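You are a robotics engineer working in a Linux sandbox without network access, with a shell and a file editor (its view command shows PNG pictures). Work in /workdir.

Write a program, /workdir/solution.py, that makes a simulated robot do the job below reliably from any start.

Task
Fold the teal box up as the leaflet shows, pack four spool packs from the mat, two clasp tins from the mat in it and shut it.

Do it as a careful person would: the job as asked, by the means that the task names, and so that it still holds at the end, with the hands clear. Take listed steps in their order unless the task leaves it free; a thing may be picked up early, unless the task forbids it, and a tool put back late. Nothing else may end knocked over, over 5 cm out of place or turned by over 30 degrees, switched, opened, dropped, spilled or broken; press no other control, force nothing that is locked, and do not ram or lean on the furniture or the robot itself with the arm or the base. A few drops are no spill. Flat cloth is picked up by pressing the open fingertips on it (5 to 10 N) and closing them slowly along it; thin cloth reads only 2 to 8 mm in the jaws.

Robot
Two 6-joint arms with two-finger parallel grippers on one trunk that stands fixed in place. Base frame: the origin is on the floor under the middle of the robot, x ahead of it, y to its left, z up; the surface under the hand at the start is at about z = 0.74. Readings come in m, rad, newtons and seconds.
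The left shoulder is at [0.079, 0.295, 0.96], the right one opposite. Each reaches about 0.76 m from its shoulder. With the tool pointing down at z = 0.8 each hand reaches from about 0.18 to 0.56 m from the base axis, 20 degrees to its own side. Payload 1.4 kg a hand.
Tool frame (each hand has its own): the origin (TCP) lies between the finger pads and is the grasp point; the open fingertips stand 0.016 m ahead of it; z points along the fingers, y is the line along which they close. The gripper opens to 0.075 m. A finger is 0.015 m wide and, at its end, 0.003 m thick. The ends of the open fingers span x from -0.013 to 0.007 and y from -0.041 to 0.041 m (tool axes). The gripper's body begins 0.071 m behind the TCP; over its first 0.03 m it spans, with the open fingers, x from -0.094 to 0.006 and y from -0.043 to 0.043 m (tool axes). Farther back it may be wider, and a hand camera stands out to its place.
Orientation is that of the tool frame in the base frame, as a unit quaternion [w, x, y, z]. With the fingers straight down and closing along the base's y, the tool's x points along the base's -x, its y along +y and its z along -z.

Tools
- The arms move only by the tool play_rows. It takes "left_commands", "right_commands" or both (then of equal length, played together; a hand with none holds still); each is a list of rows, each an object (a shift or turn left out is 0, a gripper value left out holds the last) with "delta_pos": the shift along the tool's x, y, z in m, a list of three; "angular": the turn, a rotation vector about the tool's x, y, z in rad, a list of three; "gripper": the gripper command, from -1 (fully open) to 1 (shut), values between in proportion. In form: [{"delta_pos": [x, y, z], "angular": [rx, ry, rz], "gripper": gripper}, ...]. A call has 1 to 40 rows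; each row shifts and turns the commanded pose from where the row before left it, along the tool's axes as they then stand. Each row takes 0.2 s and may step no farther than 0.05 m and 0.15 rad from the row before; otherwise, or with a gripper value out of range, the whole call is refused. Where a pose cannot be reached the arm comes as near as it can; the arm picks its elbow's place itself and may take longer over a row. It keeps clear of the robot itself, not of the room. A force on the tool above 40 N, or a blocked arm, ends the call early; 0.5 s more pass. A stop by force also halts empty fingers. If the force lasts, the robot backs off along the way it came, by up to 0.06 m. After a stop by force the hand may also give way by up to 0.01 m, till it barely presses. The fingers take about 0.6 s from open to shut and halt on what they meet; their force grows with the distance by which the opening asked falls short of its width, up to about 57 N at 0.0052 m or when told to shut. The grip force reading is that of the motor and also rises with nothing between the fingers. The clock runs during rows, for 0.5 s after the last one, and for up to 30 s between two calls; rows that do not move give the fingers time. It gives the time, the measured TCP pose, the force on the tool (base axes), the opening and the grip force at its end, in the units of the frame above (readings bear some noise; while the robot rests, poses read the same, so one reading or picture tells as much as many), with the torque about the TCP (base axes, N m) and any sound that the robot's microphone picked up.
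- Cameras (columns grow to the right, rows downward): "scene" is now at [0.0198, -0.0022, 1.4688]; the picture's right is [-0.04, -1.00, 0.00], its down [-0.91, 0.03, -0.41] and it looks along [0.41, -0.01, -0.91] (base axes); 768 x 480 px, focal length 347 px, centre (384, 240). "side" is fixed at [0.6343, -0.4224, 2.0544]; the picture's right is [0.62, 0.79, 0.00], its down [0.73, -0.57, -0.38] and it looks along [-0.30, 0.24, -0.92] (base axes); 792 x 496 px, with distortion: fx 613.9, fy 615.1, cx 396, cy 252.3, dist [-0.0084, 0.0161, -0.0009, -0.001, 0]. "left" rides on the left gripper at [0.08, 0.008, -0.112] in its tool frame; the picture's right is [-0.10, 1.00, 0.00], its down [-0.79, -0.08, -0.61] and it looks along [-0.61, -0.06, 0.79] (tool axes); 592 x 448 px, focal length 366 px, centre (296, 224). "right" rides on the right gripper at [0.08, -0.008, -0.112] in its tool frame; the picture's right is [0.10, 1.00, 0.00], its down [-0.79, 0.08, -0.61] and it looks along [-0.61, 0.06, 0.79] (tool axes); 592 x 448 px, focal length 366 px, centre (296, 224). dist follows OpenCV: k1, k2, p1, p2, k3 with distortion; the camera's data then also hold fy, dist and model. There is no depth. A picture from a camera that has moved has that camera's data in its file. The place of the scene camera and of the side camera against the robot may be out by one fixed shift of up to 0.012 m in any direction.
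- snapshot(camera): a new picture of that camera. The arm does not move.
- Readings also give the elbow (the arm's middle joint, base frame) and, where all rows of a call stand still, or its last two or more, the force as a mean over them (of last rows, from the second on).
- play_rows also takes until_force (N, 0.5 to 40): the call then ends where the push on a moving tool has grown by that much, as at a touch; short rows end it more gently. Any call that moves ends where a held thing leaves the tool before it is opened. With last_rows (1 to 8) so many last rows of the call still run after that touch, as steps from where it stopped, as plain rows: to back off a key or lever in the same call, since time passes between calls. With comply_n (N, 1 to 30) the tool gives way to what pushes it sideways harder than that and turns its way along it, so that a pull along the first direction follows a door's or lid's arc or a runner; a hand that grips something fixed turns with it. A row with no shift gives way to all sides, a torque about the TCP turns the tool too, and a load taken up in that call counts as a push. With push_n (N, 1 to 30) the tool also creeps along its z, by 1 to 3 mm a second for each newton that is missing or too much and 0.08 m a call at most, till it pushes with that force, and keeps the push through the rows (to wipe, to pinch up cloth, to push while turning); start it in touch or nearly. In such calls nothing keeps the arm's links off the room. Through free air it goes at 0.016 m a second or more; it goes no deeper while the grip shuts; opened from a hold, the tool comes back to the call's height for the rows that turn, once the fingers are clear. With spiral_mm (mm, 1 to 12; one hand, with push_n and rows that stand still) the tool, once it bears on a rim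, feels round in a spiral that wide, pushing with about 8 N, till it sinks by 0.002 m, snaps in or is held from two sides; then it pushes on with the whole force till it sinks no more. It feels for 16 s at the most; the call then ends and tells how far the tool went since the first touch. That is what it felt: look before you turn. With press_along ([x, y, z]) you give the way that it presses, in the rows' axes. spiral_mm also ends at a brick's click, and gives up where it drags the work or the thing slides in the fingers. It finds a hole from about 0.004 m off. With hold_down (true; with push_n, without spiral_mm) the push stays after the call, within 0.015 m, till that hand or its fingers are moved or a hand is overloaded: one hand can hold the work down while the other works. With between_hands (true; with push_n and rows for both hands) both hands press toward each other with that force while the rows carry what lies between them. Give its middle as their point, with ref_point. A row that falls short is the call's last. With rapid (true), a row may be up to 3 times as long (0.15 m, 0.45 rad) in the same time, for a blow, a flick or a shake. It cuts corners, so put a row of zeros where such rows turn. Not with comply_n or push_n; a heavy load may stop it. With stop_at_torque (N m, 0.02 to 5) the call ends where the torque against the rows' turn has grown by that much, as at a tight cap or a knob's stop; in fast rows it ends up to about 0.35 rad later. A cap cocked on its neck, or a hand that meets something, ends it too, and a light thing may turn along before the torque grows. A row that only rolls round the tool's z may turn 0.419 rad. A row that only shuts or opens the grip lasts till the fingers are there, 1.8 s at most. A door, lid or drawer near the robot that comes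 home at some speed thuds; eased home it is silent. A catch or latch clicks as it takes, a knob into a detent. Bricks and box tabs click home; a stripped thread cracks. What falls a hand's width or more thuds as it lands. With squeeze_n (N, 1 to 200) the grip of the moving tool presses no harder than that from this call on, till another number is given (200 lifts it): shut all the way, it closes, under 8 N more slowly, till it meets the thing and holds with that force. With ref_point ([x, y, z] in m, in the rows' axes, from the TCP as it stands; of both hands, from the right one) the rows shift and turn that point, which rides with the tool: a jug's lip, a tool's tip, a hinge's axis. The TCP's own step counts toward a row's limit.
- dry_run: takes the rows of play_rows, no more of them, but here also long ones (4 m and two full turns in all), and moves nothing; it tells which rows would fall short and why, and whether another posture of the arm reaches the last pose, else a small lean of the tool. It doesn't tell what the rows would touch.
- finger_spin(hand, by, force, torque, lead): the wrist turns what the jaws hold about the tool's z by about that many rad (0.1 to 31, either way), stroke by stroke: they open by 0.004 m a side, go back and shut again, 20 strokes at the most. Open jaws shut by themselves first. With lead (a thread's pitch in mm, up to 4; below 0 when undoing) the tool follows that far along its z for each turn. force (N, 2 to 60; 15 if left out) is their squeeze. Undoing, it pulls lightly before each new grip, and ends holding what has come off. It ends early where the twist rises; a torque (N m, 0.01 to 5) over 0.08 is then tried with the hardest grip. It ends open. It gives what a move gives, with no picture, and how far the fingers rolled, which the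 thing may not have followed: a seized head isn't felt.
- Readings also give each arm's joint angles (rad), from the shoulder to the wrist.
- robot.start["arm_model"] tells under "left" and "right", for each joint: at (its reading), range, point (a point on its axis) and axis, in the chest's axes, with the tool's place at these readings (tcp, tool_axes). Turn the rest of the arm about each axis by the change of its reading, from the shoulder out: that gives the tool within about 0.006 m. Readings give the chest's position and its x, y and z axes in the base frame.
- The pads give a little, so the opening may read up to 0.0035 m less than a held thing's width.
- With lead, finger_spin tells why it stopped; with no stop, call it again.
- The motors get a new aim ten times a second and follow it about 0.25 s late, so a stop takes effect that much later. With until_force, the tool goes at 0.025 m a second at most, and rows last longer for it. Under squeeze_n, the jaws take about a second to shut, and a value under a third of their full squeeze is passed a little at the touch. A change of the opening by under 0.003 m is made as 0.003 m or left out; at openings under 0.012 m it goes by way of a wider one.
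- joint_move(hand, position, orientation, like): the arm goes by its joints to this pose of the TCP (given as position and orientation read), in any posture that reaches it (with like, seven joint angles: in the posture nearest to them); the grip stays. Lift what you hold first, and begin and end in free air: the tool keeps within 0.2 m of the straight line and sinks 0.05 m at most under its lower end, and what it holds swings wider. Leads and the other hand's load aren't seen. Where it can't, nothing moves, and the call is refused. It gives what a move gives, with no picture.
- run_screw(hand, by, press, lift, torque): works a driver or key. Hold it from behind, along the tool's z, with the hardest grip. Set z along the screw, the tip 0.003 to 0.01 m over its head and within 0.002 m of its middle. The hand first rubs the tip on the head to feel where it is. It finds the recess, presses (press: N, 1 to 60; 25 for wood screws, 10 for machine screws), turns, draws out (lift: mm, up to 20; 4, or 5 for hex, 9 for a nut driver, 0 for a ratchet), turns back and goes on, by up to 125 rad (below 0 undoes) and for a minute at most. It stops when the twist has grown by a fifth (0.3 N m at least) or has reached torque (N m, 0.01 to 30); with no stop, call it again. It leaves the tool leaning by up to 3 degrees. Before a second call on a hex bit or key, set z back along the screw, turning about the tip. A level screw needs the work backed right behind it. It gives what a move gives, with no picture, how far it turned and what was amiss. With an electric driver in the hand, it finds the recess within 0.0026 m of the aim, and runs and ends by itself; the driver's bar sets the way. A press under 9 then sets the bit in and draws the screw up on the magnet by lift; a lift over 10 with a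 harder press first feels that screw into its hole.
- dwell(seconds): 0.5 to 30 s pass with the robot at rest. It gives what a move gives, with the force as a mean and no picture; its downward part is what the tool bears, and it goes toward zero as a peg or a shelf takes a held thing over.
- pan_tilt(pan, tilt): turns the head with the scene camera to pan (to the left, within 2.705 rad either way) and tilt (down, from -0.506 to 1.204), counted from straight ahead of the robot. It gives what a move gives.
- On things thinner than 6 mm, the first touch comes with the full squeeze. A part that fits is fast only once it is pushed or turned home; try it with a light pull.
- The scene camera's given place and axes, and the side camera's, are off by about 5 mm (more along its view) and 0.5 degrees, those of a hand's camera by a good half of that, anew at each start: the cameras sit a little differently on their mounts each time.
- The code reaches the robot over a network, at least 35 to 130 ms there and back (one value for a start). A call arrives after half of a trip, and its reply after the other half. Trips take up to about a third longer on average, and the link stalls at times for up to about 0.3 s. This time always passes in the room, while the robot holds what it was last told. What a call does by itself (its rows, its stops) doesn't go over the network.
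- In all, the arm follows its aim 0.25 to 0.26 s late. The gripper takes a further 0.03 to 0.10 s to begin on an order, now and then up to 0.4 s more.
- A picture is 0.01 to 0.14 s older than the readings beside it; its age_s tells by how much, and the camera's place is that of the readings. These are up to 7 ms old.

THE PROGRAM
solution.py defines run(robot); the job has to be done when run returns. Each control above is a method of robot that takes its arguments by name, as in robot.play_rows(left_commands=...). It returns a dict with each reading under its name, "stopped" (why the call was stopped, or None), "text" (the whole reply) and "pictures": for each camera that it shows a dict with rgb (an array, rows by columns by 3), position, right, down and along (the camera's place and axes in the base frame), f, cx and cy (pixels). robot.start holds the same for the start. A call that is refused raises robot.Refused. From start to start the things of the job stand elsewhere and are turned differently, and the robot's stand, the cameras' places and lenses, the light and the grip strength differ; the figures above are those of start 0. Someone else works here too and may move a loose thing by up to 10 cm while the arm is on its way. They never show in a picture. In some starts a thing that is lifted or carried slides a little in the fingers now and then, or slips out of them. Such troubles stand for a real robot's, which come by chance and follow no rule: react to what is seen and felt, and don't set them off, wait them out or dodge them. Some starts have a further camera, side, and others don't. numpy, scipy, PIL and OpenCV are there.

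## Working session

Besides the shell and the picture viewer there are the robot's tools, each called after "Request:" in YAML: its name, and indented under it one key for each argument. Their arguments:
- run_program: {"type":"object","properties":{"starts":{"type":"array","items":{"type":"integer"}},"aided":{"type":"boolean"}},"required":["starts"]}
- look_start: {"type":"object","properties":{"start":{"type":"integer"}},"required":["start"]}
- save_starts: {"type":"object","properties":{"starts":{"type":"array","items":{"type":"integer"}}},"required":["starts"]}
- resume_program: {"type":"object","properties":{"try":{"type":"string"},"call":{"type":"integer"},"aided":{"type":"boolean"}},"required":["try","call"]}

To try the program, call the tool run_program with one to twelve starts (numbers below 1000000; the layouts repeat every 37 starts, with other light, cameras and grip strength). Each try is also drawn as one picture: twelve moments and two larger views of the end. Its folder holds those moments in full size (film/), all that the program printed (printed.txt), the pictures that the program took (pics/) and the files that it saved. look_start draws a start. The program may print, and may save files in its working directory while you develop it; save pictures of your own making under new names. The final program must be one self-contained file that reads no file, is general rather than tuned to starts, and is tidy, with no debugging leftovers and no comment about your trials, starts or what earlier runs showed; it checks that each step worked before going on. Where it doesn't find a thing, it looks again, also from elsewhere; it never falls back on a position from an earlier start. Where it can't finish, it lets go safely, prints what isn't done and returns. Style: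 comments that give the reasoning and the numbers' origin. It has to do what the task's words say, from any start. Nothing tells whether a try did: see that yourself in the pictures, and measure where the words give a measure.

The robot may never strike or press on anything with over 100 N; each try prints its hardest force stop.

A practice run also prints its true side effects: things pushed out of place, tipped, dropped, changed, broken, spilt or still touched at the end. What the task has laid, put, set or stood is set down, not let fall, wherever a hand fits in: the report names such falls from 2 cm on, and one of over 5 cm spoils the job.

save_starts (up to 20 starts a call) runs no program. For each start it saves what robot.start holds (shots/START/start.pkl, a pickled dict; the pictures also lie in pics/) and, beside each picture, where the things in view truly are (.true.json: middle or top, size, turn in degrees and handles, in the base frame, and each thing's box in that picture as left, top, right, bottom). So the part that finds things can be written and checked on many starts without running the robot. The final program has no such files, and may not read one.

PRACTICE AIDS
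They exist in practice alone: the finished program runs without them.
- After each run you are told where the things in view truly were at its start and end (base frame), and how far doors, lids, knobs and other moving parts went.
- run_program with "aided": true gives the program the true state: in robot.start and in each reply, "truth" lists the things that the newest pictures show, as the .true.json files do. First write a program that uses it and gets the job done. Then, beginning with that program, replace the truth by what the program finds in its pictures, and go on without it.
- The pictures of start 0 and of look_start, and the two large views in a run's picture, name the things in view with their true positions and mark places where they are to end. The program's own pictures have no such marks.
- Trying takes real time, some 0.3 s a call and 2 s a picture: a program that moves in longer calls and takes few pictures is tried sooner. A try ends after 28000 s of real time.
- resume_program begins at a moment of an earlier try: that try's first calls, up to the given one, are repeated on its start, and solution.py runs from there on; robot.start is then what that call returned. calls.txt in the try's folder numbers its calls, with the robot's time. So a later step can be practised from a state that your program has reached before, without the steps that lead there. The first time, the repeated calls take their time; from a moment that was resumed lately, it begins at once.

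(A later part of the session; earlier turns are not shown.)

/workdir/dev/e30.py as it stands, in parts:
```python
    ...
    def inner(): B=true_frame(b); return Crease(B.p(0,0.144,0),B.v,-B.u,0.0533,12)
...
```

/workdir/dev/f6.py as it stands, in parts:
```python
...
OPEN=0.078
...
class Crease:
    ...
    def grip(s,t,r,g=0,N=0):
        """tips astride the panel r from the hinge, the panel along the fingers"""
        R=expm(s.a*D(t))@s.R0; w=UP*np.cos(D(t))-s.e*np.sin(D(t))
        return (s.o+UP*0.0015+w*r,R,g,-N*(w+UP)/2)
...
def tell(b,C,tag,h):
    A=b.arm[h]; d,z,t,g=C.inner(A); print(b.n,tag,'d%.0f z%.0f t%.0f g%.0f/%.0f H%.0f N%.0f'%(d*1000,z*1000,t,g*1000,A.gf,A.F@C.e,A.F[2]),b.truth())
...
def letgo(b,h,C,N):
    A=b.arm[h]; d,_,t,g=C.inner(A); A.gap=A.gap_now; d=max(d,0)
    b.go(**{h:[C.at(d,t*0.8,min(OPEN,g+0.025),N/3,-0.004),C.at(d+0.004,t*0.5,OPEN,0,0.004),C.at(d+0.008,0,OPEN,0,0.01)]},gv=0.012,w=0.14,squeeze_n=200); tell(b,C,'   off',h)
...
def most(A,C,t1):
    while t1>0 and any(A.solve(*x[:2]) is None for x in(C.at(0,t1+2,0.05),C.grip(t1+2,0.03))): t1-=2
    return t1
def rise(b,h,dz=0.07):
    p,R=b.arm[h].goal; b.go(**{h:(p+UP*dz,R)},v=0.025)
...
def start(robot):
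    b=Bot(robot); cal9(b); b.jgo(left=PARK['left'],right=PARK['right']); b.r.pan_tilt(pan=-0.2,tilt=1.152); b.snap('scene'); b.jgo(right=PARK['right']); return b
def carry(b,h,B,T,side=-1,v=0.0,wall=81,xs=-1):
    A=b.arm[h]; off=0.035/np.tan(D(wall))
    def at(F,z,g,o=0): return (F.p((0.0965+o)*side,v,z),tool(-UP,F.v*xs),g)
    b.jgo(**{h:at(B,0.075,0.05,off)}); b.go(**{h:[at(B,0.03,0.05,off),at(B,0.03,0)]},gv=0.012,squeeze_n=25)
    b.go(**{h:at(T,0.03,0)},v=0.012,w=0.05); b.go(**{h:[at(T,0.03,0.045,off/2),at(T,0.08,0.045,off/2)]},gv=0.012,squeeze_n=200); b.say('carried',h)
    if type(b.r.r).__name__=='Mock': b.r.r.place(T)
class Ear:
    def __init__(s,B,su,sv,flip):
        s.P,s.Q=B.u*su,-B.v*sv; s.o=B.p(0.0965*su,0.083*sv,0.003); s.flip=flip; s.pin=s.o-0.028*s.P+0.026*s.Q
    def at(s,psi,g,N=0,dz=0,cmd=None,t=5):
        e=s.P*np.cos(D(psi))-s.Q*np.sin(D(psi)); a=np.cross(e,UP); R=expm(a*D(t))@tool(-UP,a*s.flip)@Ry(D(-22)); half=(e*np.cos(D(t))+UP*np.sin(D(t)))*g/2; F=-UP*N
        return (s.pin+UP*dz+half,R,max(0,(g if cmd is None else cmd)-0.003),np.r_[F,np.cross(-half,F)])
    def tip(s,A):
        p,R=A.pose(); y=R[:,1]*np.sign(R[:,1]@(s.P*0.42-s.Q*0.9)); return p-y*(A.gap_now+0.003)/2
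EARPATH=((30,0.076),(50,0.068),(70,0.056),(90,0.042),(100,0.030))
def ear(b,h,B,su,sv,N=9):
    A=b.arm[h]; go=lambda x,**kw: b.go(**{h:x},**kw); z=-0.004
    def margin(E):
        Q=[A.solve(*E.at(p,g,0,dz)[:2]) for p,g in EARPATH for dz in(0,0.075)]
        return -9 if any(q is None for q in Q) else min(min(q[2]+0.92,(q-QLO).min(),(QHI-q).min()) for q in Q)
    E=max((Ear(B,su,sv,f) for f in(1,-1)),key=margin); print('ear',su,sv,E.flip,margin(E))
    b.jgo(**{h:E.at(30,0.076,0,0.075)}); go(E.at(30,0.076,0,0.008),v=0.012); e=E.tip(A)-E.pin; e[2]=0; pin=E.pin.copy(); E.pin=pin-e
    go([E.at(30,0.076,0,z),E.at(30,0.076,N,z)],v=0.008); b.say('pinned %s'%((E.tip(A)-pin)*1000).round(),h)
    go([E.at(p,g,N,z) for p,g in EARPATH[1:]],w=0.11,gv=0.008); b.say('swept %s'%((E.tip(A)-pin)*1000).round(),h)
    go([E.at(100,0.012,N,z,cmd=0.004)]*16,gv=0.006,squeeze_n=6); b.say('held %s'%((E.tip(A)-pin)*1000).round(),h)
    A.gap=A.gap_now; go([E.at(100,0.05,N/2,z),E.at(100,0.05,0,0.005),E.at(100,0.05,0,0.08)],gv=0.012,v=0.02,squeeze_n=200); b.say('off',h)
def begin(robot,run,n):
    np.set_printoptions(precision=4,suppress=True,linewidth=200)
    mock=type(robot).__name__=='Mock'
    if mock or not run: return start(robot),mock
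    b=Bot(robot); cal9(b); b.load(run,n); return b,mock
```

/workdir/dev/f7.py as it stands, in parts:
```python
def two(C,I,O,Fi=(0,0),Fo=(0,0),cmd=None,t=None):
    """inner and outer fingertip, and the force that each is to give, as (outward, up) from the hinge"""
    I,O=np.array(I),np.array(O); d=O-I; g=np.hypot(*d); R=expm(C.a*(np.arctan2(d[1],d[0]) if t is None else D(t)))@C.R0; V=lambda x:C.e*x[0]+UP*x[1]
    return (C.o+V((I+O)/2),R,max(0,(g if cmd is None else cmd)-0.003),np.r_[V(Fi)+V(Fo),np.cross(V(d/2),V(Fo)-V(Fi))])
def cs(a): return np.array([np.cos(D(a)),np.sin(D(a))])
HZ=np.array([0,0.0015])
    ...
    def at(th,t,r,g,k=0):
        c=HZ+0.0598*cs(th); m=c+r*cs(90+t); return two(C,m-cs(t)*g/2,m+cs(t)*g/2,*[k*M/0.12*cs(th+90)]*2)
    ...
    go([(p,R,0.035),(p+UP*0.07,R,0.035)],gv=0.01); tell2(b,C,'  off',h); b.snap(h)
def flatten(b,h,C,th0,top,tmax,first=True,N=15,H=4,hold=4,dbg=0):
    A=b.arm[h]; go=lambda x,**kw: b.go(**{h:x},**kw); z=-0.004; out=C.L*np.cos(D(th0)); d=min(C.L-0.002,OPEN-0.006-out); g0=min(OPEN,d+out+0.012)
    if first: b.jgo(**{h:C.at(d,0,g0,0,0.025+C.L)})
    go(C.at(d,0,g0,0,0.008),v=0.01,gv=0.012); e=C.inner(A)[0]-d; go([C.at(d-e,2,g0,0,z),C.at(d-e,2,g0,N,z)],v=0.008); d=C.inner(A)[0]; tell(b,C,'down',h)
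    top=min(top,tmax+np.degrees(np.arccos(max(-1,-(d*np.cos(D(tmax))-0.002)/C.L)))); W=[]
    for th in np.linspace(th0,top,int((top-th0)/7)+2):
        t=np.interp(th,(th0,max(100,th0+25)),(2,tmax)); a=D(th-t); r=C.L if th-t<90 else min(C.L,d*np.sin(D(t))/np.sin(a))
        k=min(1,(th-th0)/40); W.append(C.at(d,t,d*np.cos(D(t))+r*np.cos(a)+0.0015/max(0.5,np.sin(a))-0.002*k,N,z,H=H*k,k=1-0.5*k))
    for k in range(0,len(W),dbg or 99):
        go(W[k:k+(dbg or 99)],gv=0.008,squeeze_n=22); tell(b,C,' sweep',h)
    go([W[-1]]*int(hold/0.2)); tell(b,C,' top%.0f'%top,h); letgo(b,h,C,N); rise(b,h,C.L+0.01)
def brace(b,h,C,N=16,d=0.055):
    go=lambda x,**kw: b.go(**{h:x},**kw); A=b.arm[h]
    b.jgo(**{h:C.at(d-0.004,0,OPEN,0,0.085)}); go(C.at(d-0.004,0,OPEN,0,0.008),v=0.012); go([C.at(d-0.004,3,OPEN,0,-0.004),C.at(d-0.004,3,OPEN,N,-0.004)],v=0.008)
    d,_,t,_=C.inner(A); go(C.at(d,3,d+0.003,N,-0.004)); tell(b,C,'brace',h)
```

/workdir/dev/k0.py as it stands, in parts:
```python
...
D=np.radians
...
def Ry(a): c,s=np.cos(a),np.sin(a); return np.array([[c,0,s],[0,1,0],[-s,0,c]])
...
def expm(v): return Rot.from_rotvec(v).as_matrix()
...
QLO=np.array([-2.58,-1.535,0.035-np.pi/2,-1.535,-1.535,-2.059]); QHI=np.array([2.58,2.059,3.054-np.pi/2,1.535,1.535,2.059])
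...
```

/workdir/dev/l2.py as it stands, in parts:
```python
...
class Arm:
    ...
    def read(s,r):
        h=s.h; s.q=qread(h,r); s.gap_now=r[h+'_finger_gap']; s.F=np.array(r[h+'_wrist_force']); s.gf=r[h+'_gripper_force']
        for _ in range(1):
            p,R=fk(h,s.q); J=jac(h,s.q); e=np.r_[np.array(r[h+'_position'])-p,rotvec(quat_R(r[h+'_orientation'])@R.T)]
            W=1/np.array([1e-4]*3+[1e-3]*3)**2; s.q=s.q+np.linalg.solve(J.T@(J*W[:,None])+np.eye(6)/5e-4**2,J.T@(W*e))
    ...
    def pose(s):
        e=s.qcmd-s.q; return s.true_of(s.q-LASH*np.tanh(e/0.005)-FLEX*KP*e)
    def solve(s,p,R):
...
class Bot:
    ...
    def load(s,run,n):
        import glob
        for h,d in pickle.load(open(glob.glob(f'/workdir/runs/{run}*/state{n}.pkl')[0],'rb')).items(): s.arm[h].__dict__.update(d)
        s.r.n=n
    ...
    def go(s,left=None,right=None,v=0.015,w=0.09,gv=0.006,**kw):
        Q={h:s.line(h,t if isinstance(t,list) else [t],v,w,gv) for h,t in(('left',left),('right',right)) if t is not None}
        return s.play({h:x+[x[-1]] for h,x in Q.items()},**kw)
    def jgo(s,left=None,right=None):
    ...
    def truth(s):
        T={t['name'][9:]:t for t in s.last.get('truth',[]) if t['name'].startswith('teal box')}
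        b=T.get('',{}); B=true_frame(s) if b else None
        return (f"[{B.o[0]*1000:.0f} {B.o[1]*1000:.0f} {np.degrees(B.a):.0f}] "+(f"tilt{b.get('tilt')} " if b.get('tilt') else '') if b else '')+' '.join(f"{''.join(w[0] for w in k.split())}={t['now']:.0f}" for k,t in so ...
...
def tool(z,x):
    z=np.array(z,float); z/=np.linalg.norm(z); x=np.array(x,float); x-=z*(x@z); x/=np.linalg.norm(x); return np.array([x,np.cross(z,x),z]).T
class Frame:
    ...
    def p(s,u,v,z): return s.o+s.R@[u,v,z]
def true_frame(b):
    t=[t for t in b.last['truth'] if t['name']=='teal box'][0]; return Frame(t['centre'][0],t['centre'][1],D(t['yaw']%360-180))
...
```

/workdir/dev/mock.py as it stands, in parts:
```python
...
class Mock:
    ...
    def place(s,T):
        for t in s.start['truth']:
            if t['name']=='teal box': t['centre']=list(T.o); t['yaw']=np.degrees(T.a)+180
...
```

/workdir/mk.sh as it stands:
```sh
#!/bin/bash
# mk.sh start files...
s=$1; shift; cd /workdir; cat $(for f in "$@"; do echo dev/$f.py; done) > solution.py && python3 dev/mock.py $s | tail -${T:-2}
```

Request:
resume_program:
  try: "062_start9"
  call: 176
  aided: true

```text
start 9: the program ran to its end; ended at 494 s after 21 calls; force stops 0; side effects: order box is still touched; order box right side is still touched; picture: runs/065_start9/film.png
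truly, at the start (base frame, m): teal box middle [0.397, -0.143, 0.741], turned -173.0 degrees; spool pack middle [0.456, 0.171, 0.759], turned -85.0 degrees; teal box inside top [0.397, -0.145, 0.743], turned -173.0 degrees; spool pack middle [0.368, 0.173, 0.759], turned -96.0 degrees; spool pack middle [0.371, 0.267, 0.759], turned -87.0 degrees; spool pack middle [0.459, 0.265, 0.759], turned -93.0 degrees; clasp tin middle [0.544, 0.169, 0.756], turned -91.0 degrees; clasp tin middle [0.547, 0.263, 0.756], turned -91.0 degrees; teal box right front ear middle [0.262, -0.046, 0.741], turned to -0.0 degrees (shut 90.0, open 0.0); teal box wall top middle [0.38, -0.001, 0.741], turned to -0.0 degrees (shut 90.0, open 0.0); teal box front wall middle [0.384, -0.03, 0.741], turned to -0.0 degrees (shut 90.0, open 0.0); teal box inner wall middle [0.377, 0.028, 0.741], turned to -0.0 degrees (shut 90.0, open 0.0); teal box right side middle [0.275, -0.157, 0.741], turned to 0.0 degrees (shut 90.0, open 0.0); mat middle [0.457, 0.218, 0.742], turned -91.0 degrees; teal box right back ear middle [0.288, -0.269, 0.741], turned to 0.0 degrees (shut 90.0, open 0.0); teal box left front ear middle [0.506, -0.017, 0.741], turned to -0.0 degrees (shut 90.0, open 0.0)
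truly, at the end (base frame, m): teal box middle [0.392, -0.147, 0.741], turned -177.0 degrees; spool pack middle [0.456, 0.171, 0.759], turned -85.0 degrees; teal box inside top [0.392, -0.149, 0.743], turned -177.0 degrees; spool pack middle [0.368, 0.173, 0.759], turned -96.0 degrees; spool pack middle [0.371, 0.267, 0.759], turned -87.0 degrees; spool pack middle [0.459, 0.265, 0.759], turned -93.0 degrees; clasp tin middle [0.544, 0.169, 0.756], turned -91.0 degrees; clasp tin middle [0.547, 0.263, 0.756], turned -91.0 degrees; teal box inner wall middle [0.387, -0.04, 0.809], turned to 75.1 degrees (shut 90.0, open 0.0); teal box right side middle [0.295, -0.152, 0.768], turned to 89.5 degrees (shut 90.0, open 0.0); teal box right back ear middle [0.327, -0.245, 0.768], turned to 68.4 degrees (shut 90.0, open 0.0); teal box wall top middle [0.386, -0.026, 0.786], turned to 1.5 degrees (shut 90.0, open 0.0); teal box front wall middle [0.387, -0.044, 0.762], turned to 51.3 degrees (shut 90.0, open 0.0); teal box right front ear middle [0.32, -0.066, 0.768], turned to 86.9 degrees (shut 90.0, open 0.0); teal box back wall middle [0.397, -0.26, 0.742], turned to 0.2 degrees (shut 90.0, open 0.0); teal box left front ear middle [0.467, -0.051, 0.776], turned to 71.9 degrees (shut 90.0, open 0.0)
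truly, parts that move: teal box right front ear turns from 90 (shut) to 0 (open) degrees: -0 at the start, -0 to 116.9 on the way, 86.9 at the end; teal box wall top turns from 90 (shut) to 0 (open) degrees: -0 at the start, -0.6 to 8.9 on the way, 1.5 at the end; teal box front wall turns from 90 (shut) to 0 (open) degrees: -0 at the start, -0 to 91.5 on the way, 51.3 at the end; teal box inner wall turns from 90 (shut) to 0 (open) degrees: -0 at the start, -0 to 75.1 on the way, 75.1 at the end; teal box right side turns from 90 (shut) to 0 (open) degrees: 0 at the start, 0 to 89.5 on the way, 89.5 at the end; teal box right back ear turns from 90 (shut) to 0 (open) degrees: 0 at the start, 0 to 68.5 on the way, 68.4 at the end; teal box left front ear turns from 90 (shut) to 0 (open) degrees: -0 at the start, -0 to 114.2 on the way, 71.9 at the end; teal box back wall turns from 90 (shut) to 0 (open) degrees: 0.1 at the start, 0.1 to 0.2 on the way, 0.2 at the end
181 brace d44 z5 t4 g49/3 H7 N23 [388 -143 5] fw=18 iw=72 lfe=58 rbe=68 rfe=77 rs=88
183 under I-11,65 O39,6 /0 H6 N4 gap140 [388 -143 5] fw=20 iw=72 lfe=58 rbe=68 rfe=78 rs=88
184 raise I-46,99 O6,40 /0 H11 N-0 gap77 [389 -143 5] fw=86 iw=67 lfe=96 rbe=68 rfe=89 rs=89
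185 tuck100 (-28,68 2,37) dF[0. 0.] I-30,76 O-0,44 /0 H11 N7 gap94 [391 -145 3] fw=90 iw=65 lfe=103 rbe=68 rfe=90 rs=89
186 tuck90 (-29,63 2,35) dF[ 0.  -1.5] I-32,75 O-3,46 /3 H12 N6 gap95 [391 -146 3] fw=91 iw=65 lfe=105 rbe=68 rfe=98 rs=89 wt=2
187 tuck80 (-29,58 2,34) dF[ 0.  -3.7] I-34,73 O-4,48 /5 H14 N11 gap113 [391 -146 3] fw=91 iw=66 lfe=108 rbe=68 rfe=113 rs=89 wt=4
188 tuck68 (-28,52 2,34) dF[ 0. -5.] I-34,71 O-4,51 /5 H15 N18 gap113 [391 -146 3] fw=91 iw=68 lfe=109 rbe=68 rfe=114 rs=89 wt=5
189 tuck55 (-25,46 2,33) dF[ 0. -5.] I-32,69 O-5,55 /5 H16 N20 gap94 [391 -146 3] fw=91 iw=70 lfe=111 rbe=68 rfe=114 rs=89 wt=5
190 tuck40 (-20,40 2,32) dF[ 0. -5.] I-28,67 O-4,58 /14 H16 N20 gap70 [391 -146 3] fw=92 iw=72 lfe=112 rbe=68 rfe=117 rs=89 wt=5
191 tuck25 (-15,32 2,28) dF[ 0. -5.] I-22,65 O-4,61 /10 H19 N19 gap44 [391 -146 3] fw=92 iw=70 lfe=114 rbe=68 rfe=116 rs=89 wt=8
192 tuck12 (-9,29 2,28) dF[ 0. -5.] I-18,65 O-7,63 /5 H19 N17 gap27 [392 -147 3] fw=91 iw=69 lfe=114 rbe=68 rfe=115 rs=89 wt=9
193 tuck2 (-4,28 2,28) dF[ 0. -5.] I-17,65 O-13,65 /0 H19 N15 gap16 [392 -147 3] fw=91 iw=69 lfe=111 rbe=68 rfe=112 rs=89 wt=8
194 squeeze I-19,66 O-16,66 /41 H12 N14 gap25 [392 -147 3] fw=91 iw=70 lfe=111 rbe=68 rfe=107 rs=89 wt=7
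196   off I-15,94 O23,93 /0 H2 N-5 gap64 [392 -147 3] fw=51 iw=75 lfe=72 rbe=68 rfe=87 rs=90
```

```bash
cd /workdir
python3 - <<'E'
s=open('dev/f7.py').read()
a=s.index('def flatten'); z=s.index('def brace')
s=s[:a]+'''def flatten(b,h,C,th0,top,tmax,first=True,N=17,hold=4,dbg=0):
    A=b.arm[h]; go=lambda x,**kw: b.go(**{h:x},**kw); z=-0.004; out=C.L*np.cos(D(th0)); d=min(C.L+0.002,OPEN-0.006-out); g0=min(OPEN,d+out+0.012)
    if first: b.jgo(**{h:C.at(d,0,g0,0,0.025+C.L)})
    go(C.at(d,0,g0,0,0.008),v=0.01,gv=0.012); e=C.inner(A)[0]-d; go([C.at(d-e,2,g0,0,z),C.at(d-e,2,g0,N,z)],v=0.008); d=C.inner(A)[0]; tell(b,C,'down',h)
    W=[]; I=np.array([-d,0.004]); r0=d*np.sin(D(tmax)); dz=np.array([0,z])
    for th in np.r_[np.linspace(th0,90+tmax,int((90+tmax-th0)/7)+2),np.linspace(90+tmax,top,8)[1:]]:
        if th<=90+tmax:
            t=np.interp(th,(th0,max(100,th0+25)),(2,tmax)); O=I+cs(t)*((HZ+C.L*cs(th)-I)@cs(t)+0.0015); k=(th-th0)/(90+tmax-th0); Fo=5*k*cs(th+90)*[0.4,1]
        else:
            k=(th-90-tmax)/(top-90-tmax); O=HZ+(r0-0.003*k)*cs(th)+0.0015*cs(th-90); Fo=np.array([-2*(1-k),-2.5-9*min(1,2*k)])
        W.append(two(C,I+dz,O+dz,(0,-N-Fo[1]),Fo))
    for k in range(0,len(W),dbg or 99):
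        go(W[k:k+(dbg or 99)],gv=0.008,squeeze_n=25); tell(b,C,' sweep',h)
    go([W[-1]]*int(hold/0.2)); tell(b,C,' top%.0f'%top,h); letgo(b,h,C,N); rise(b,h,C.L+0.01)
'''+s[z:]
open('dev/f7.py','w').write(s)
E
cat > dev/e32.py <<'E'
def run(robot):
    b,mock=begin(robot,'063',143); h='right'; A=b.R
    if mock: b.r.r.place(Frame(0.397,-0.189,0))
    def wall(s): B=true_frame(b); return Crease(B.p(0.0965*s,0,0),B.u*s,-B.v,0.053)
    def wing(s): B=true_frame(b); return Crease(B.p(0.092*s,-0.235,0),B.u*s,-B.v,0.0447)
    for C,th,top in((lambda:wall(-1),80,163),(lambda:wall(1),79,163),(lambda:wing(1),75,160)):
        tm=most(A,C(),30); print('tmax',tm); flatten(b,h,C(),th,top,tm,dbg=4)
E
T=60 ./mk.sh 9 k0 l2 f6 f7 e32 | cut -c1-100 | head -9
```

```text
tmax 30
7 down d55 z-1 t2 g76/0 H0 N0 [397 -189 0] 
8  sweep d55 z-0 t24 g64/0 H0 N0 [397 -189 0] 
9  sweep d55 z0 t27 g45/0 H0 N0 [397 -189 0] 
10  sweep d55 z0 t18 g35/0 H0 N0 [397 -189 0] 
11  sweep d55 z0 t11 g33/0 H0 N0 [397 -189 0] 
12  top163 d55 z0 t11 g33/0 H0 N0 [397 -189 0] 
13    off d63 z13 t-0 g78/0 H0 N0 [397 -189 0] 
tmax 30
```

Request:
resume_program:
  try: "063_start9"
  call: 143
  aided: true

```text
start 9: the program ran to its end; ended at 413 s after 30 calls; force stops 0; side effects: none; picture: runs/066_start9/film.png
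truly, at the start (base frame, m): teal box middle [0.397, -0.143, 0.741], turned -173.0 degrees; spool pack middle [0.456, 0.171, 0.759], turned -85.0 degrees; teal box inside top [0.397, -0.145, 0.743], turned -173.0 degrees; spool pack middle [0.368, 0.173, 0.759], turned -96.0 degrees; spool pack middle [0.371, 0.267, 0.759], turned -87.0 degrees; spool pack middle [0.459, 0.265, 0.759], turned -93.0 degrees; clasp tin middle [0.544, 0.169, 0.756], turned -91.0 degrees; clasp tin middle [0.547, 0.263, 0.756], turned -91.0 degrees; teal box right front ear middle [0.262, -0.046, 0.741], turned to -0.0 degrees (shut 90.0, open 0.0); teal box wall top middle [0.38, -0.001, 0.741], turned to -0.0 degrees (shut 90.0, open 0.0); teal box front wall middle [0.384, -0.03, 0.741], turned to -0.0 degrees (shut 90.0, open 0.0); teal box inner wall middle [0.377, 0.028, 0.741], turned to -0.0 degrees (shut 90.0, open 0.0); teal box right side middle [0.275, -0.157, 0.741], turned to 0.0 degrees (shut 90.0, open 0.0); mat middle [0.457, 0.218, 0.742], turned -91.0 degrees; teal box right back ear middle [0.288, -0.269, 0.741], turned to 0.0 degrees (shut 90.0, open 0.0); teal box left front ear middle [0.506, -0.017, 0.741], turned to -0.0 degrees (shut 90.0, open 0.0)
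truly, at the end (base frame, m): teal box middle [0.385, -0.186, 0.742], turned 179.0 degrees; spool pack middle [0.456, 0.171, 0.759], turned -85.0 degrees; teal box inside top [0.385, -0.187, 0.743], turned 179.0 degrees; spool pack middle [0.368, 0.173, 0.759], turned -96.0 degrees; spool pack middle [0.371, 0.267, 0.759], turned -87.0 degrees; spool pack middle [0.459, 0.265, 0.759], turned -93.0 degrees; clasp tin middle [0.544, 0.169, 0.756], turned -91.0 degrees; clasp tin middle [0.547, 0.263, 0.756], turned -91.0 degrees; teal box left lid wing middle [0.476, -0.412, 0.762], turned to 81.9 degrees (shut 90.0, open 0.0); teal box lid middle [0.381, -0.407, 0.741], turned to 0.0 degrees (shut 90.0, open 0.0); teal box left back ear middle [0.484, -0.3, 0.768], turned to -1.0 degrees (shut 90.0, open 0.0); teal box lid flap middle [0.379, -0.51, 0.742], turned to 0.3 degrees (shut 90.0, open 0.0); teal box back wall middle [0.383, -0.299, 0.742], turned to -0.0 degrees (shut 90.0, open 0.0); teal box right lid wing middle [0.29, -0.409, 0.762], turned to 92.3 degrees (shut 90.0, open 0.0); teal box right back ear middle [0.281, -0.297, 0.768], turned to -0.9 degrees (shut 90.0, open 0.0); teal box left side middle [0.486, -0.187, 0.768], turned to 80.2 degrees (shut 90.0, open 0.0)
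truly, parts that move: teal box right front ear turns from 90 (shut) to 0 (open) degrees: -0 at the start, -6.7 to -0 on the way, -0.9 at the end; teal box wall top turns from 90 (shut) to 0 (open) degrees: -0 at the start, -0.1 to -0 on the way, -0.1 at the end; teal box front wall turns from 90 (shut) to 0 (open) degrees: -0 at the start, -0 to 0.5 on the way, 0.2 at the end; teal box inner wall turns from 90 (shut) to 0 (open) degrees: -0 at the start, -0.1 to -0 on the way, -0.1 at the end; teal box right side turns from 90 (shut) to 0 (open) degrees: 0 at the start, 0 to 137.9 on the way, 80.5 at the end; teal box right back ear turns from 90 (shut) to 0 (open) degrees: 0 at the start, -6.6 to 0 on the way, -0.9 at the end; teal box left front ear turns from 90 (shut) to 0 (open) degrees: -0 at the start, -3 to -0 on the way, -1 at the end; teal box right lid wing turns from 90 (shut) to 0 (open) degrees: 51.7 at the start, 51.7 to 158.8 on the way, 92.3 at the end
tmax 30
146 down d55 z4 t3 g76/0 H4 N20 [397 -189 -1] ls=79 rs=81
147  sweep d51 z4 t25 g63/0 H7 N18 [396 -189 -1] ls=79 rs=101
148  sweep d50 z5 t27 g45/0 H-5 N16 [396 -189 -1] ls=79 rs=128
149  sweep d42 z4 t20 g36/4 H-5 N15 [396 -189 -1] ls=79 rbe=-5 rfe=-5 rs=137
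150  sweep d37 z4 t14 g34/4 H-5 N16 [396 -189 -1] ls=79 rbe=-4 rfe=-4 rs=136
151  top163 d37 z4 t14 g34/4 H-4 N16 [396 -189 -1] ls=79 rbe=-4 rfe=-4 rs=136
152    off d40 z13 t0 g78/0 H-5 N-3 [397 -189 -1] ls=79 rs=81
tmax 30
156 down d58 z3 t1 g78/0 H6 N16 [397 -189 -1] ls=79 rs=81
157  sweep d55 z4 t26 g67/0 H7 N13 [398 -189 -1] ls=101 rs=81
158  sweep d54 z4 t28 g49/0 H-2 N14 [397 -188 -1] ls=122 rs=81
159  sweep d49 z5 t21 g37/4 H-3 N17 [394 -188 0] lbe=-3 lfe=-3 ls=136 rs=81
160  sweep d44 z4 t14 g35/4 H-4 N16 [394 -188 0] lbe=-3 lfe=-3 ls=136 rs=81
161  top163 d44 z4 t14 g35/4 H-3 N17 [394 -188 0] lbe=-3 lfe=-3 ls=136 rs=81
162    off d50 z16 t1 g78/0 H-10 N2 [390 -187 0] ls=80 rs=80
tmax 30
166 down d50 z4 t1 g70/0 H-0 N23 [390 -187 0] llw=75 ls=80 rlw=92
167  sweep d49 z3 t25 g61/0 H6 N11 [390 -186 0] llw=98 ls=80 rlw=92
168  sweep d48 z2 t31 g43/0 H8 N5 [388 -186 0] llw=120 ls=80 rlw=92
169  sweep d43 z3 t23 g36/2 H-3 N13 [387 -185 -1] llw=124 ls=80 rlw=92
170  sweep d42 z3 t14 g32/2 H-3 N16 [387 -185 -1] llw=139 ls=80 rlw=92
171  top160 d42 z3 t14 g32/3 H-4 N17 [387 -185 -1] llw=139 ls=80 rlw=92
172    off d49 z16 t0 g78/0 H-9 N1 [385 -186 -1] llw=82 ls=80 rlw=92
```

```bash
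cd /workdir; grep -l -E "(ls|rs)=1[45][0-9]" runs/*/printed.txt; for f in $(grep -l -E "(ls|rs)=1[45][0-9]" runs/*/printed.txt | head -3); do echo $f; grep -E -B2 -A2 "(ls|rs)=1[4-6][0-9]" $f | cut -c1-150 | head -24; done; cat dev/f2.py | sed -n 1,52p | cut -c1-220 | grep -n -A12 "def sweep"
```

```text
runs/034_start9/printed.txt
runs/034_start9/printed.txt
64 at 135 e [10  4  4] g0.0/41 F [-8 -3  6] [410 -144 7] rs=135
65 off e [2 0 2] g0.0/41 F [ 2  0 -5] [410 -144 7] rs=69
67 at 160 e [10  6 12] g0.0/41 F [-10  -1  15] [410 -144 7] rbe=-23 rs=146
68 off e [2 1 4] g0.0/40 F [ 1 -2 -4] [410 -144 7] rbe=-10 rfe=-10 rs=76
70 at 178 e [10  4 14] g0.0/41 F [-7  0 16] [410 -144 7] rbe=-59 rfe=-59 rs=156
71 off e [-1 -2  0] g0.0/41 F [ 1 -2 -5] [410 -144 7] rbe=-33 rfe=-33 rs=84
73 at 178 e [ 9  5 10] g0.0/41 F [-6  0 16] [410 -144 7] rbe=-75 rfe=-75 rs=160
75 off e [-1 -3  1] g0.0/41 F [ 3  2 -3] [411 -144 7] rbe=-44 rfe=-45 rs=96
77 later e [-3 -4  1] g0.0/41 F [ 4  1 -2] [411 -144 7] rbe=-44 rfe=-44 rs=96
```

```bash
cd /workdir
python3 - <<'E'
s=open('dev/f6.py').read()
a=s.index('class Ear'); z=s.index('def begin')
s=s[:a]+'''class Ear:
    def __init__(s,B,su,sv,flip,P,Q):
        s.P,s.Q=B.u*su,-B.v*sv; s.o=B.p(0.0965*su,0.083*sv,0.003); s.flip=flip; s.pin=s.o-P*s.P+Q*s.Q
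    def at(s,psi,g,N=0,dz=0,cmd=None,H=0):
        e=s.P*np.cos(D(psi))-s.Q*np.sin(D(psi)); a=np.cross(e,UP); t=7; R=expm(a*D(t))@tool(-UP,a*s.flip)@Ry(D(-22)); half=(e*np.cos(D(t))+UP*np.sin(D(t)))*g/2; F=-UP*N-e*H
        return (s.pin+UP*dz+half,R,max(0,(g if cmd is None else cmd)-0.003),np.r_[F,np.cross(-half,F)])
    def tip(s,A):
        p,R=A.pose(); y=R[:,1]*np.sign(R[:,1]@(s.P*0.2-s.Q*0.9)); return p-y*(A.gap_now+0.003)/2
EARS={1:(0.028,0.026,((30,0.076),(50,0.068),(70,0.056),(90,0.042),(100,0.030),(100,0.012))),2:(0.024,0.046,((85,0.076),(90,0.060),(100,0.045),(115,0.030),(125,0.018),(125,0.008)))}
def ear(b,h,B,su,sv,N=15,k=1,H=3):
    A=b.arm[h]; go=lambda x,**kw: b.go(**{h:x},**kw); z=-0.004; P,Q,path=EARS[k]; p0,p1=path[0][0],path[-1][0]
    def margin(E):
        Q=[A.solve(*E.at(p,g,0,dz)[:2]) for p,g in path for dz in(0,0.075)]
        return -9 if any(q is None for q in Q) else min(min(q[2]+0.92,(q-QLO).min(),(QHI-q).min()) for q in Q)
    E=max((Ear(B,su,sv,f,P,Q) for f in(1,-1)),key=margin); print('ear',su,sv,E.flip,'%.2f'%margin(E))
    say=lambda t: print(b.n,t,'P%.0f Q%.0f z%.0f'%(-(E.tip(A)-E.o)@E.P*1000,(E.tip(A)-E.o)@E.Q*1000,(E.tip(A)-E.o)[2]*1000),'g%.0f/%.0f'%(A.gap_now*1000,A.gf),A.F.round(),b.truth())
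    b.jgo(**{h:E.at(p0,0.076,0,0.075)}); go(E.at(p0,0.076,0,0.008),v=0.012); e=E.tip(A)-E.pin; e[2]=0; E.pin=E.pin-e
    go([E.at(p0,0.076,0,z),E.at(p0,0.076,N,z)],v=0.008); E.pin=E.pin+e*0.5
    go([E.at(p,g,N,z,H=H) for p,g in path[1:-1]],w=0.11,gv=0.008); say('swept')
    go([E.at(*path[-1],N,z,cmd=0.004,H=H)]*22,gv=0.006,squeeze_n=9); say('held')
    A.gap=A.gap_now; go([E.at(p1,0.05,N/2,z),E.at(p1,0.06,0,0.005),E.at(p1,0.06,0,0.08)],gv=0.012,v=0.02,squeeze_n=200); say('off')
def bend(b,h,C,th0,top,hold=5,r=0.026,N=6):
    go=lambda x,**kw: b.go(**{h:x},**kw); t0=th0-90
    b.jgo(**{h:C.grip(t0/2,C.L+0.025,0.04)}); go([C.grip(t0/2,r,0.04),C.grip(t0/2,r,0)],gv=0.012)
    W=[C.grip(t,r,0,N) for t in np.linspace(0,top,int(top/5)+2)]; go(W+[W[-1]]*int(hold/0.2),w=0.11); tell(b,C,' top',h)
    go([C.grip(top*0.5,r,0,N/2),C.grip(0,r+0.002),C.grip(0,r+0.004,0.04),C.grip(0,C.L+0.025,0.04)],w=0.12,gv=0.012,v=0.02); tell(b,C,'   off',h)
'''+s[z:]
open('dev/f6.py','w').write(s)
E
cat > dev/e33.py <<'E'
def run(robot):
    b,mock=begin(robot,'066',173); h='right'; A=b.R
    if mock: b.r.r.place(Frame(0.385,-0.186,0))
    def wall(s): B=true_frame(b); return Crease(B.p(0.0965*s,0,0),B.u*s,-B.v,0.053)
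    def wing(s): B=true_frame(b); return Crease(B.p(0.092*s,-0.235,0),B.u*s,-B.v,0.0447)
    carry(b,h,true_frame(b),Frame(0.405,-0.20,0),wall=81)
    bend(b,h,wall(1),80,60); bend(b,h,wing(1),82,58,r=0.022)
    for su,sv,k in((1,-1,1),(-1,-1,1),(-1,1,1),(1,1,1),(1,1,2)): ear(b,h,true_frame(b),su,sv,k=k)
E
T=60 ./mk.sh 9 k0 l2 f6 f7 e33 | cut -c1-100 | grep -v -e swept -e held
```

```text
8 carried e [0 0 0] g45.0/0 F [0 0 0] [385 -186 0] Traceback (most recent call last):
  File "/workdir/dev/mock.py", line 29, in <module>
    m=Mock(int(sys.argv[1])); G={}; exec(compile(open('/workdir/solution.py').read().replace('+s.bias+push','+s.bias').replace('FRIC=np.array(','FRIC=0*np.array('),'solution.py','exec'),G); G['run'](m); print('calls',m.n)
                                                                                                                                                                                              ~~~~~~~~^^^
  File "solution.py", line 337, in run
    bend(b,h,wall(1),80,60); bend(b,h,wing(1),82,58,r=0.022)
    ~~~~^^^^^^^^^^^^^^^^^^^
  File "solution.py", line 271, in bend
    b.jgo(**{h:C.grip(t0/2,C.L+0.025,0.04)}); go([C.grip(t0/2,r,0.04),C.grip(t0/2,r,0)],gv=0.012)
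    ~~~~~^^^^^^^^^^^^^^^^^^^^^^^^^^^^^^^^^^^
  File "solution.py", line 139, in jgo
    if q is None or (q<QLO).any() or (q>QHI).any(): raise RuntimeError(f'unreachable {h} {t} {q}')
                                                    ^^^^^^^^^^^^^^^^^^^^^^^^^^^^^^^^^^^^^^^^^^^^^^
RuntimeError: unreachable right (array([ 0.5083, -0.2   ,  0.8192]), array([[ 0.    , -0.9962, -0.0872],
       [-1.    ,  0.    ,  0.    ],
       [ 0.    ,  0.0872, -0.9962]]), 0.04, array([0., 0., 0.])) None
```

```bash
cd /workdir; sed -i 's/t0=th0-90$/t0=0/' dev/f6.py; sed -i 's/Frame(0.405,-0.20,0)/Frame(0.40,-0.21,D(-8))/' dev/e33.py; T=60 ./mk.sh 9 k0 l2 f6 f7 e33 | cut -c1-100 | grep -v -e swept -e held; ls runs/066_start9/state17*
cat > /tmp/t.py <<'E'
exec(open('/workdir/dev/k0.py').read()); exec(open('/workdir/dev/l2.py').read()); exec(open('/workdir/dev/f6.py').read())
st=pickle.load(open('/workdir/shots/9/start.pkl','rb')); A={h:Arm(h,st) for h in('left','right')}
for yaw in(-25,0,25):
  for x in(0.33,0.37,0.41,0.47):
    row=[]
    for y in(-0.1,-0.2,-0.3):
        B=Frame(x,y,D(yaw)); best=[]
        for h in('right','left'):
            m=(0,0,0)
            for fl in(1,-1):
                for lean in(-25,0,25):
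                  for v in(-0.05,0.05):
                    C=Crease(B.p(-0.0965,v,0),-B.u,B.v*fl,0.053,lean); t=0
                    while t<70 and A[h].solve(*C.grip(t,0.026)[:2]) is not None: t+=4
                    m=max(m,(t-4,fl,lean))
            best.append(m)
        row.append(best)
    print(yaw,x,row)
E
python3 /tmp/t.py
```

```text
8 carried e [0 0 0] g45.0/0 F [0 0 0] [385 -186 0] 
12  top d24 z13 t60 g3/0 H-0 N0 [400 -210 -8] 
13    off d21 z80 t-0 g43/0 H-0 N0 [400 -210 -8] 
16  top d20 z12 t58 g3/0 H-0 N0 [400 -210 -8] 
17    off d21 z71 t-0 g43/0 H-0 N0 [400 -210 -8] 
ear 1 -1 1 0.85
23 off P28 Q24 z80 g57/0 [-0. -0.  0.] [400 -210 -8] 
ear -1 -1 1 0.57
29 off P28 Q25 z80 g57/0 [-0. -0.  0.] [400 -210 -8] 
ear -1 1 -1 0.77
35 off P28 Q26 z80 g57/0 [-0. -0.  0.] [400 -210 -8] 
ear 1 1 -1 0.44
41 off P29 Q24 z80 g57/0 [-0. -0.  0.] [400 -210 -8] 
ear 1 1 -1 0.85
47 off P25 Q44 z80 g57/0 [-0. -0.  0.] [400 -210 -8] 
calls 45
runs/066_start9/state170.pkl
runs/066_start9/state171.pkl
runs/066_start9/state172.pkl
runs/066_start9/state173.pkl
-25 0.33 [[(68, -1, 25), (44, -1, -25)], [(68, 1, -25), (32, -1, -25)], [(68, 1, -25), (0, 1, 25)]]
-25 0.37 [[(68, -1, 25), (36, -1, -25)], [(68, 1, -25), (24, -1, -25)], [(64, 1, -25), (0, 0, 0)]]
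-25 0.41 [[(64, -1, 25), (28, -1, -25)], [(68, 1, -25), (16, -1, -25)], [(60, 1, -25), (0, 0, 0)]]
-25 0.47 [[(56, -1, 25), (16, -1, -25)], [(56, 1, -25), (4, -1, -25)], [(48, 1, -25), (0, 0, 0)]]
0 0.33 [[(68, 1, -25), (56, 1, 25)], [(68, 1, -25), (40, 1, 25)], [(64, 1, -25), (4, 1, 25)]]
0 0.37 [[(60, 1, -25), (48, 1, 25)], [(60, 1, -25), (32, 1, 25)], [(56, 1, -25), (0, 0, 0)]]
0 0.41 [[(52, 1, -25), (40, 1, 25)], [(52, 1, -25), (20, 1, 25)], [(48, 1, -25), (0, 0, 0)]]
0 0.47 [[(44, 1, -25), (24, 1, 25)], [(40, 1, -25), (8, 1, 25)], [(36, 1, 25), (0, 0, 0)]]
25 0.33 [[(56, 1, -25), (68, 1, 25)], [(60, 1, -25), (0, 0, 0)], [(68, -1, -25), (0, 0, 0)]]
25 0.37 [[(48, 1, -25), (68, 1, 25)], [(56, -1, -25), (68, 1, 25)], [(64, -1, -25), (0, 0, 0)]]
25 0.41 [[(40, 1, -25), (68, 1, 25)], [(48, -1, -25), (52, 1, 25)], [(60, -1, -25), (0, 0, 0)]]
25 0.47 [[(32, 1, -25), (48, 1, 25)], [(40, -1, -25), (12, 1, 25)], [(48, -1, -25), (0, 0, 0)]]
```

Request:
resume_program:
  try: "066_start9"
  call: 173
  aided: true

```text
start 9: the program crashed; ended at 481 s after 19 calls; force stops 0; side effects: none; picture: runs/067_start9/film.png
truly, at the start (base frame, m): teal box middle [0.397, -0.143, 0.741], turned -173.0 degrees; spool pack middle [0.456, 0.171, 0.759], turned -85.0 degrees; teal box inside top [0.397, -0.145, 0.743], turned -173.0 degrees; spool pack middle [0.368, 0.173, 0.759], turned -96.0 degrees; spool pack middle [0.371, 0.267, 0.759], turned -87.0 degrees; spool pack middle [0.459, 0.265, 0.759], turned -93.0 degrees; clasp tin middle [0.544, 0.169, 0.756], turned -91.0 degrees; clasp tin middle [0.547, 0.263, 0.756], turned -91.0 degrees; teal box right front ear middle [0.262, -0.046, 0.741], turned to -0.0 degrees (shut 90.0, open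 0.0); teal box wall top middle [0.38, -0.001, 0.741], turned to -0.0 degrees (shut 90.0, open 0.0); teal box front wall middle [0.384, -0.03, 0.741], turned to -0.0 degrees (shut 90.0, open 0.0); teal box inner wall middle [0.377, 0.028, 0.741], turned to -0.0 degrees (shut 90.0, open 0.0); teal box right side middle [0.275, -0.157, 0.741], turned to 0.0 degrees (shut 90.0, open 0.0); mat middle [0.457, 0.218, 0.742], turned -91.0 degrees; teal box right back ear middle [0.288, -0.269, 0.741], turned to 0.0 degrees (shut 90.0, open 0.0); teal box left front ear middle [0.506, -0.017, 0.741], turned to -0.0 degrees (shut 90.0, open 0.0)
truly, at the end (base frame, m): teal box middle [0.46, -0.159, 0.741], turned 149.0 degrees; spool pack middle [0.456, 0.171, 0.759], turned -85.0 degrees; teal box inside top [0.459, -0.16, 0.743], turned 149.0 degrees; spool pack middle [0.368, 0.173, 0.759], turned -96.0 degrees; spool pack middle [0.371, 0.267, 0.759], turned -87.0 degrees; spool pack middle [0.459, 0.265, 0.759], turned -93.0 degrees; clasp tin middle [0.544, 0.169, 0.756], turned -91.0 degrees; clasp tin middle [0.547, 0.263, 0.756], turned -91.0 degrees; teal box left back ear middle [0.474, -0.288, 0.77], turned to 44.9 degrees (shut 90.0, open 0.0); teal box back wall middle [0.402, -0.256, 0.742], turned to 0.0 degrees (shut 90.0, open 0.0); teal box left side middle [0.545, -0.209, 0.768], turned to 85.0 degrees (shut 90.0, open 0.0); teal box left lid wing middle [0.425, -0.399, 0.762], turned to 87.5 degrees (shut 90.0, open 0.0); teal box lid middle [0.347, -0.349, 0.742], turned to -0.1 degrees (shut 90.0, open 0.0); teal box right back ear middle [0.315, -0.204, 0.768], turned to -0.8 degrees (shut 90.0, open 0.0); teal box right side middle [0.373, -0.107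, 0.768], turned to 80.1 degrees (shut 90.0, open 0.0); teal box right lid wing middle [0.267, -0.306, 0.762], turned to 92.1 degrees (shut 90.0, open 0.0)
truly, parts that move: teal box right front ear turns from 90 (shut) to 0 (open) degrees: -0 at the start, -4.9 to -0 on the way, -0.8 at the end; teal box wall top turns from 90 (shut) to 0 (open) degrees: -0 at the start, -0.1 to -0 on the way, -0 at the end; teal box front wall turns from 90 (shut) to 0 (open) degrees: -0 at the start, -0 to 0.3 on the way, 0.1 at the end; teal box inner wall turns from 90 (shut) to 0 (open) degrees: -0 at the start, -0.1 to -0 on the way, -0 at the end; teal box right side turns from 90 (shut) to 0 (open) degrees: 0 at the start, 0 to 137 on the way, 80.1 at the end; teal box right back ear turns from 90 (shut) to 0 (open) degrees: 0 at the start, -4.9 to 0 on the way, -0.8 at the end; teal box left front ear turns from 90 (shut) to 0 (open) degrees: -0 at the start, -28.1 to -0 on the way, -12.1 at the end; teal box back wall turns from 90 (shut) to 0 (open) degrees: -0.1 at the start, -0.2 to 0.2 on the way, 0 at the end
177 carried e [ 0 -2  3] g45.1/0 F [ 0 -2 -5] [401 -209 -8] ls=80 rs=81
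181  top d29 z11 t59 g5/53 H1 N7 [394 -206 -8] lbe=-28 lfe=-28 ls=148 rs=80
182    off d24 z76 t-1 g43/0 H-1 N-4 [416 -200 -8] lbe=-12 lfe=-12 ls=87 rs=80
185  top d23 z10 t58 g5/53 H3 N6 [414 -196 -9] lbe=-12 llw=148 ls=87 rlw=92
186    off d25 z69 t-1 g43/0 H-1 N-3 [431 -198 -9] lbe=-12 llw=88 ls=87 rlw=92
ear 1 -1 1 0.78
190 swept P28 Q30 z1 g27/0 [-7. -4. 18.] [459 -160 -31] lbe=67 lfe=-12 llw=88 ls=86 rs=80
191 held P29 Q30 z1 g18/6 [-7. -5. 19.] [459 -160 -31] lbe=80 lfe=-12 llw=88 ls=85 rs=80
192 off P28 Q26 z79 g57/0 [-1.  1. -4.] [460 -159 -31] lbe=45 llw=88 ls=85 rlw=92 rs=80
ear -1 -1 1 -9.00
Traceback (most recent call last):
  File "solution.py", line 338, in run
    for su,sv,k in((1,-1,1),(-1,-1,1),(-1,1,1),(1,1,1),(1,1,2)): ear(b,h,true_frame(b),su,sv,k=k)
                                                                 ~~~^^^^^^^^^^^^^^^^^^^^^^^^^^^^^
  File "solution.py", line 264, in ear
    b.jgo(**{h:E.at(p0,0.076,0,0.075)}); go(E.at(p0,0.076,0,0.008),v=0.012); e=E.tip(A)-E.pin; e[2]=0; E.pin=E.pin-e
    ~~~~~^^^^^^^^^^^^^^^^^^^^^^^^^^^^^^
  File "solution.py", line 139, in jgo
    if q is None or (q<QLO).any() or (q>QHI).any(): raise RuntimeError(f'unreachable {h} {t} {q}')
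                                                    ^^^^^^^^^^^^^^^^^^^^^^^^^^^^^^^^^^^^^^^^^^^^^^
RuntimeError: unreachable right (array([ 0.3342, -0.1719,  0.8226]), array([[-0.0295,  0.9924, -0.1195],
       [ 0.9278, -0.0173, -0.3726],
       [-0.3718, -0.1219, -0.9203]]), 0.073, array([ 0., -0.,  0., -0., -0.,  0.])) None
```

```bash
cd /workdir; sed -i 's/for lean in(-25,0,25)/for lean in(-10,15,25,35)/; s/for h in(.right.,.left.):$/for h in("right",):/' /tmp/t.py; python3 /tmp/t.py
```

```text
-25 0.33 [[(68, -1, 35)], [(68, -1, 35)], [(68, 1, -10)]]
-25 0.37 [[(68, -1, 35)], [(68, -1, 35)], [(64, -1, 35)]]
-25 0.41 [[(68, -1, 35)], [(64, -1, 35)], [(56, -1, 35)]]
-25 0.47 [[(64, -1, 35)], [(56, -1, 35)], [(48, -1, 35)]]
0 0.33 [[(64, -1, 35)], [(64, -1, 35)], [(60, 1, 35)]]
0 0.37 [[(60, -1, 35)], [(56, -1, 35)], [(52, 1, 35)]]
0 0.41 [[(52, -1, 35)], [(48, 1, -10)], [(48, 1, -10)]]
0 0.47 [[(40, -1, 35)], [(40, -1, 35)], [(36, 1, 35)]]
25 0.33 [[(52, 1, -10)], [(60, -1, -10)], [(68, 1, 35)]]
25 0.37 [[(44, 1, -10)], [(52, 1, 35)], [(64, 1, 35)]]
25 0.41 [[(40, 1, -10)], [(48, 1, 35)], [(56, 1, 35)]]
25 0.47 [[(28, 1, 35)], [(40, 1, 35)], [(48, 1, 35)]]
```

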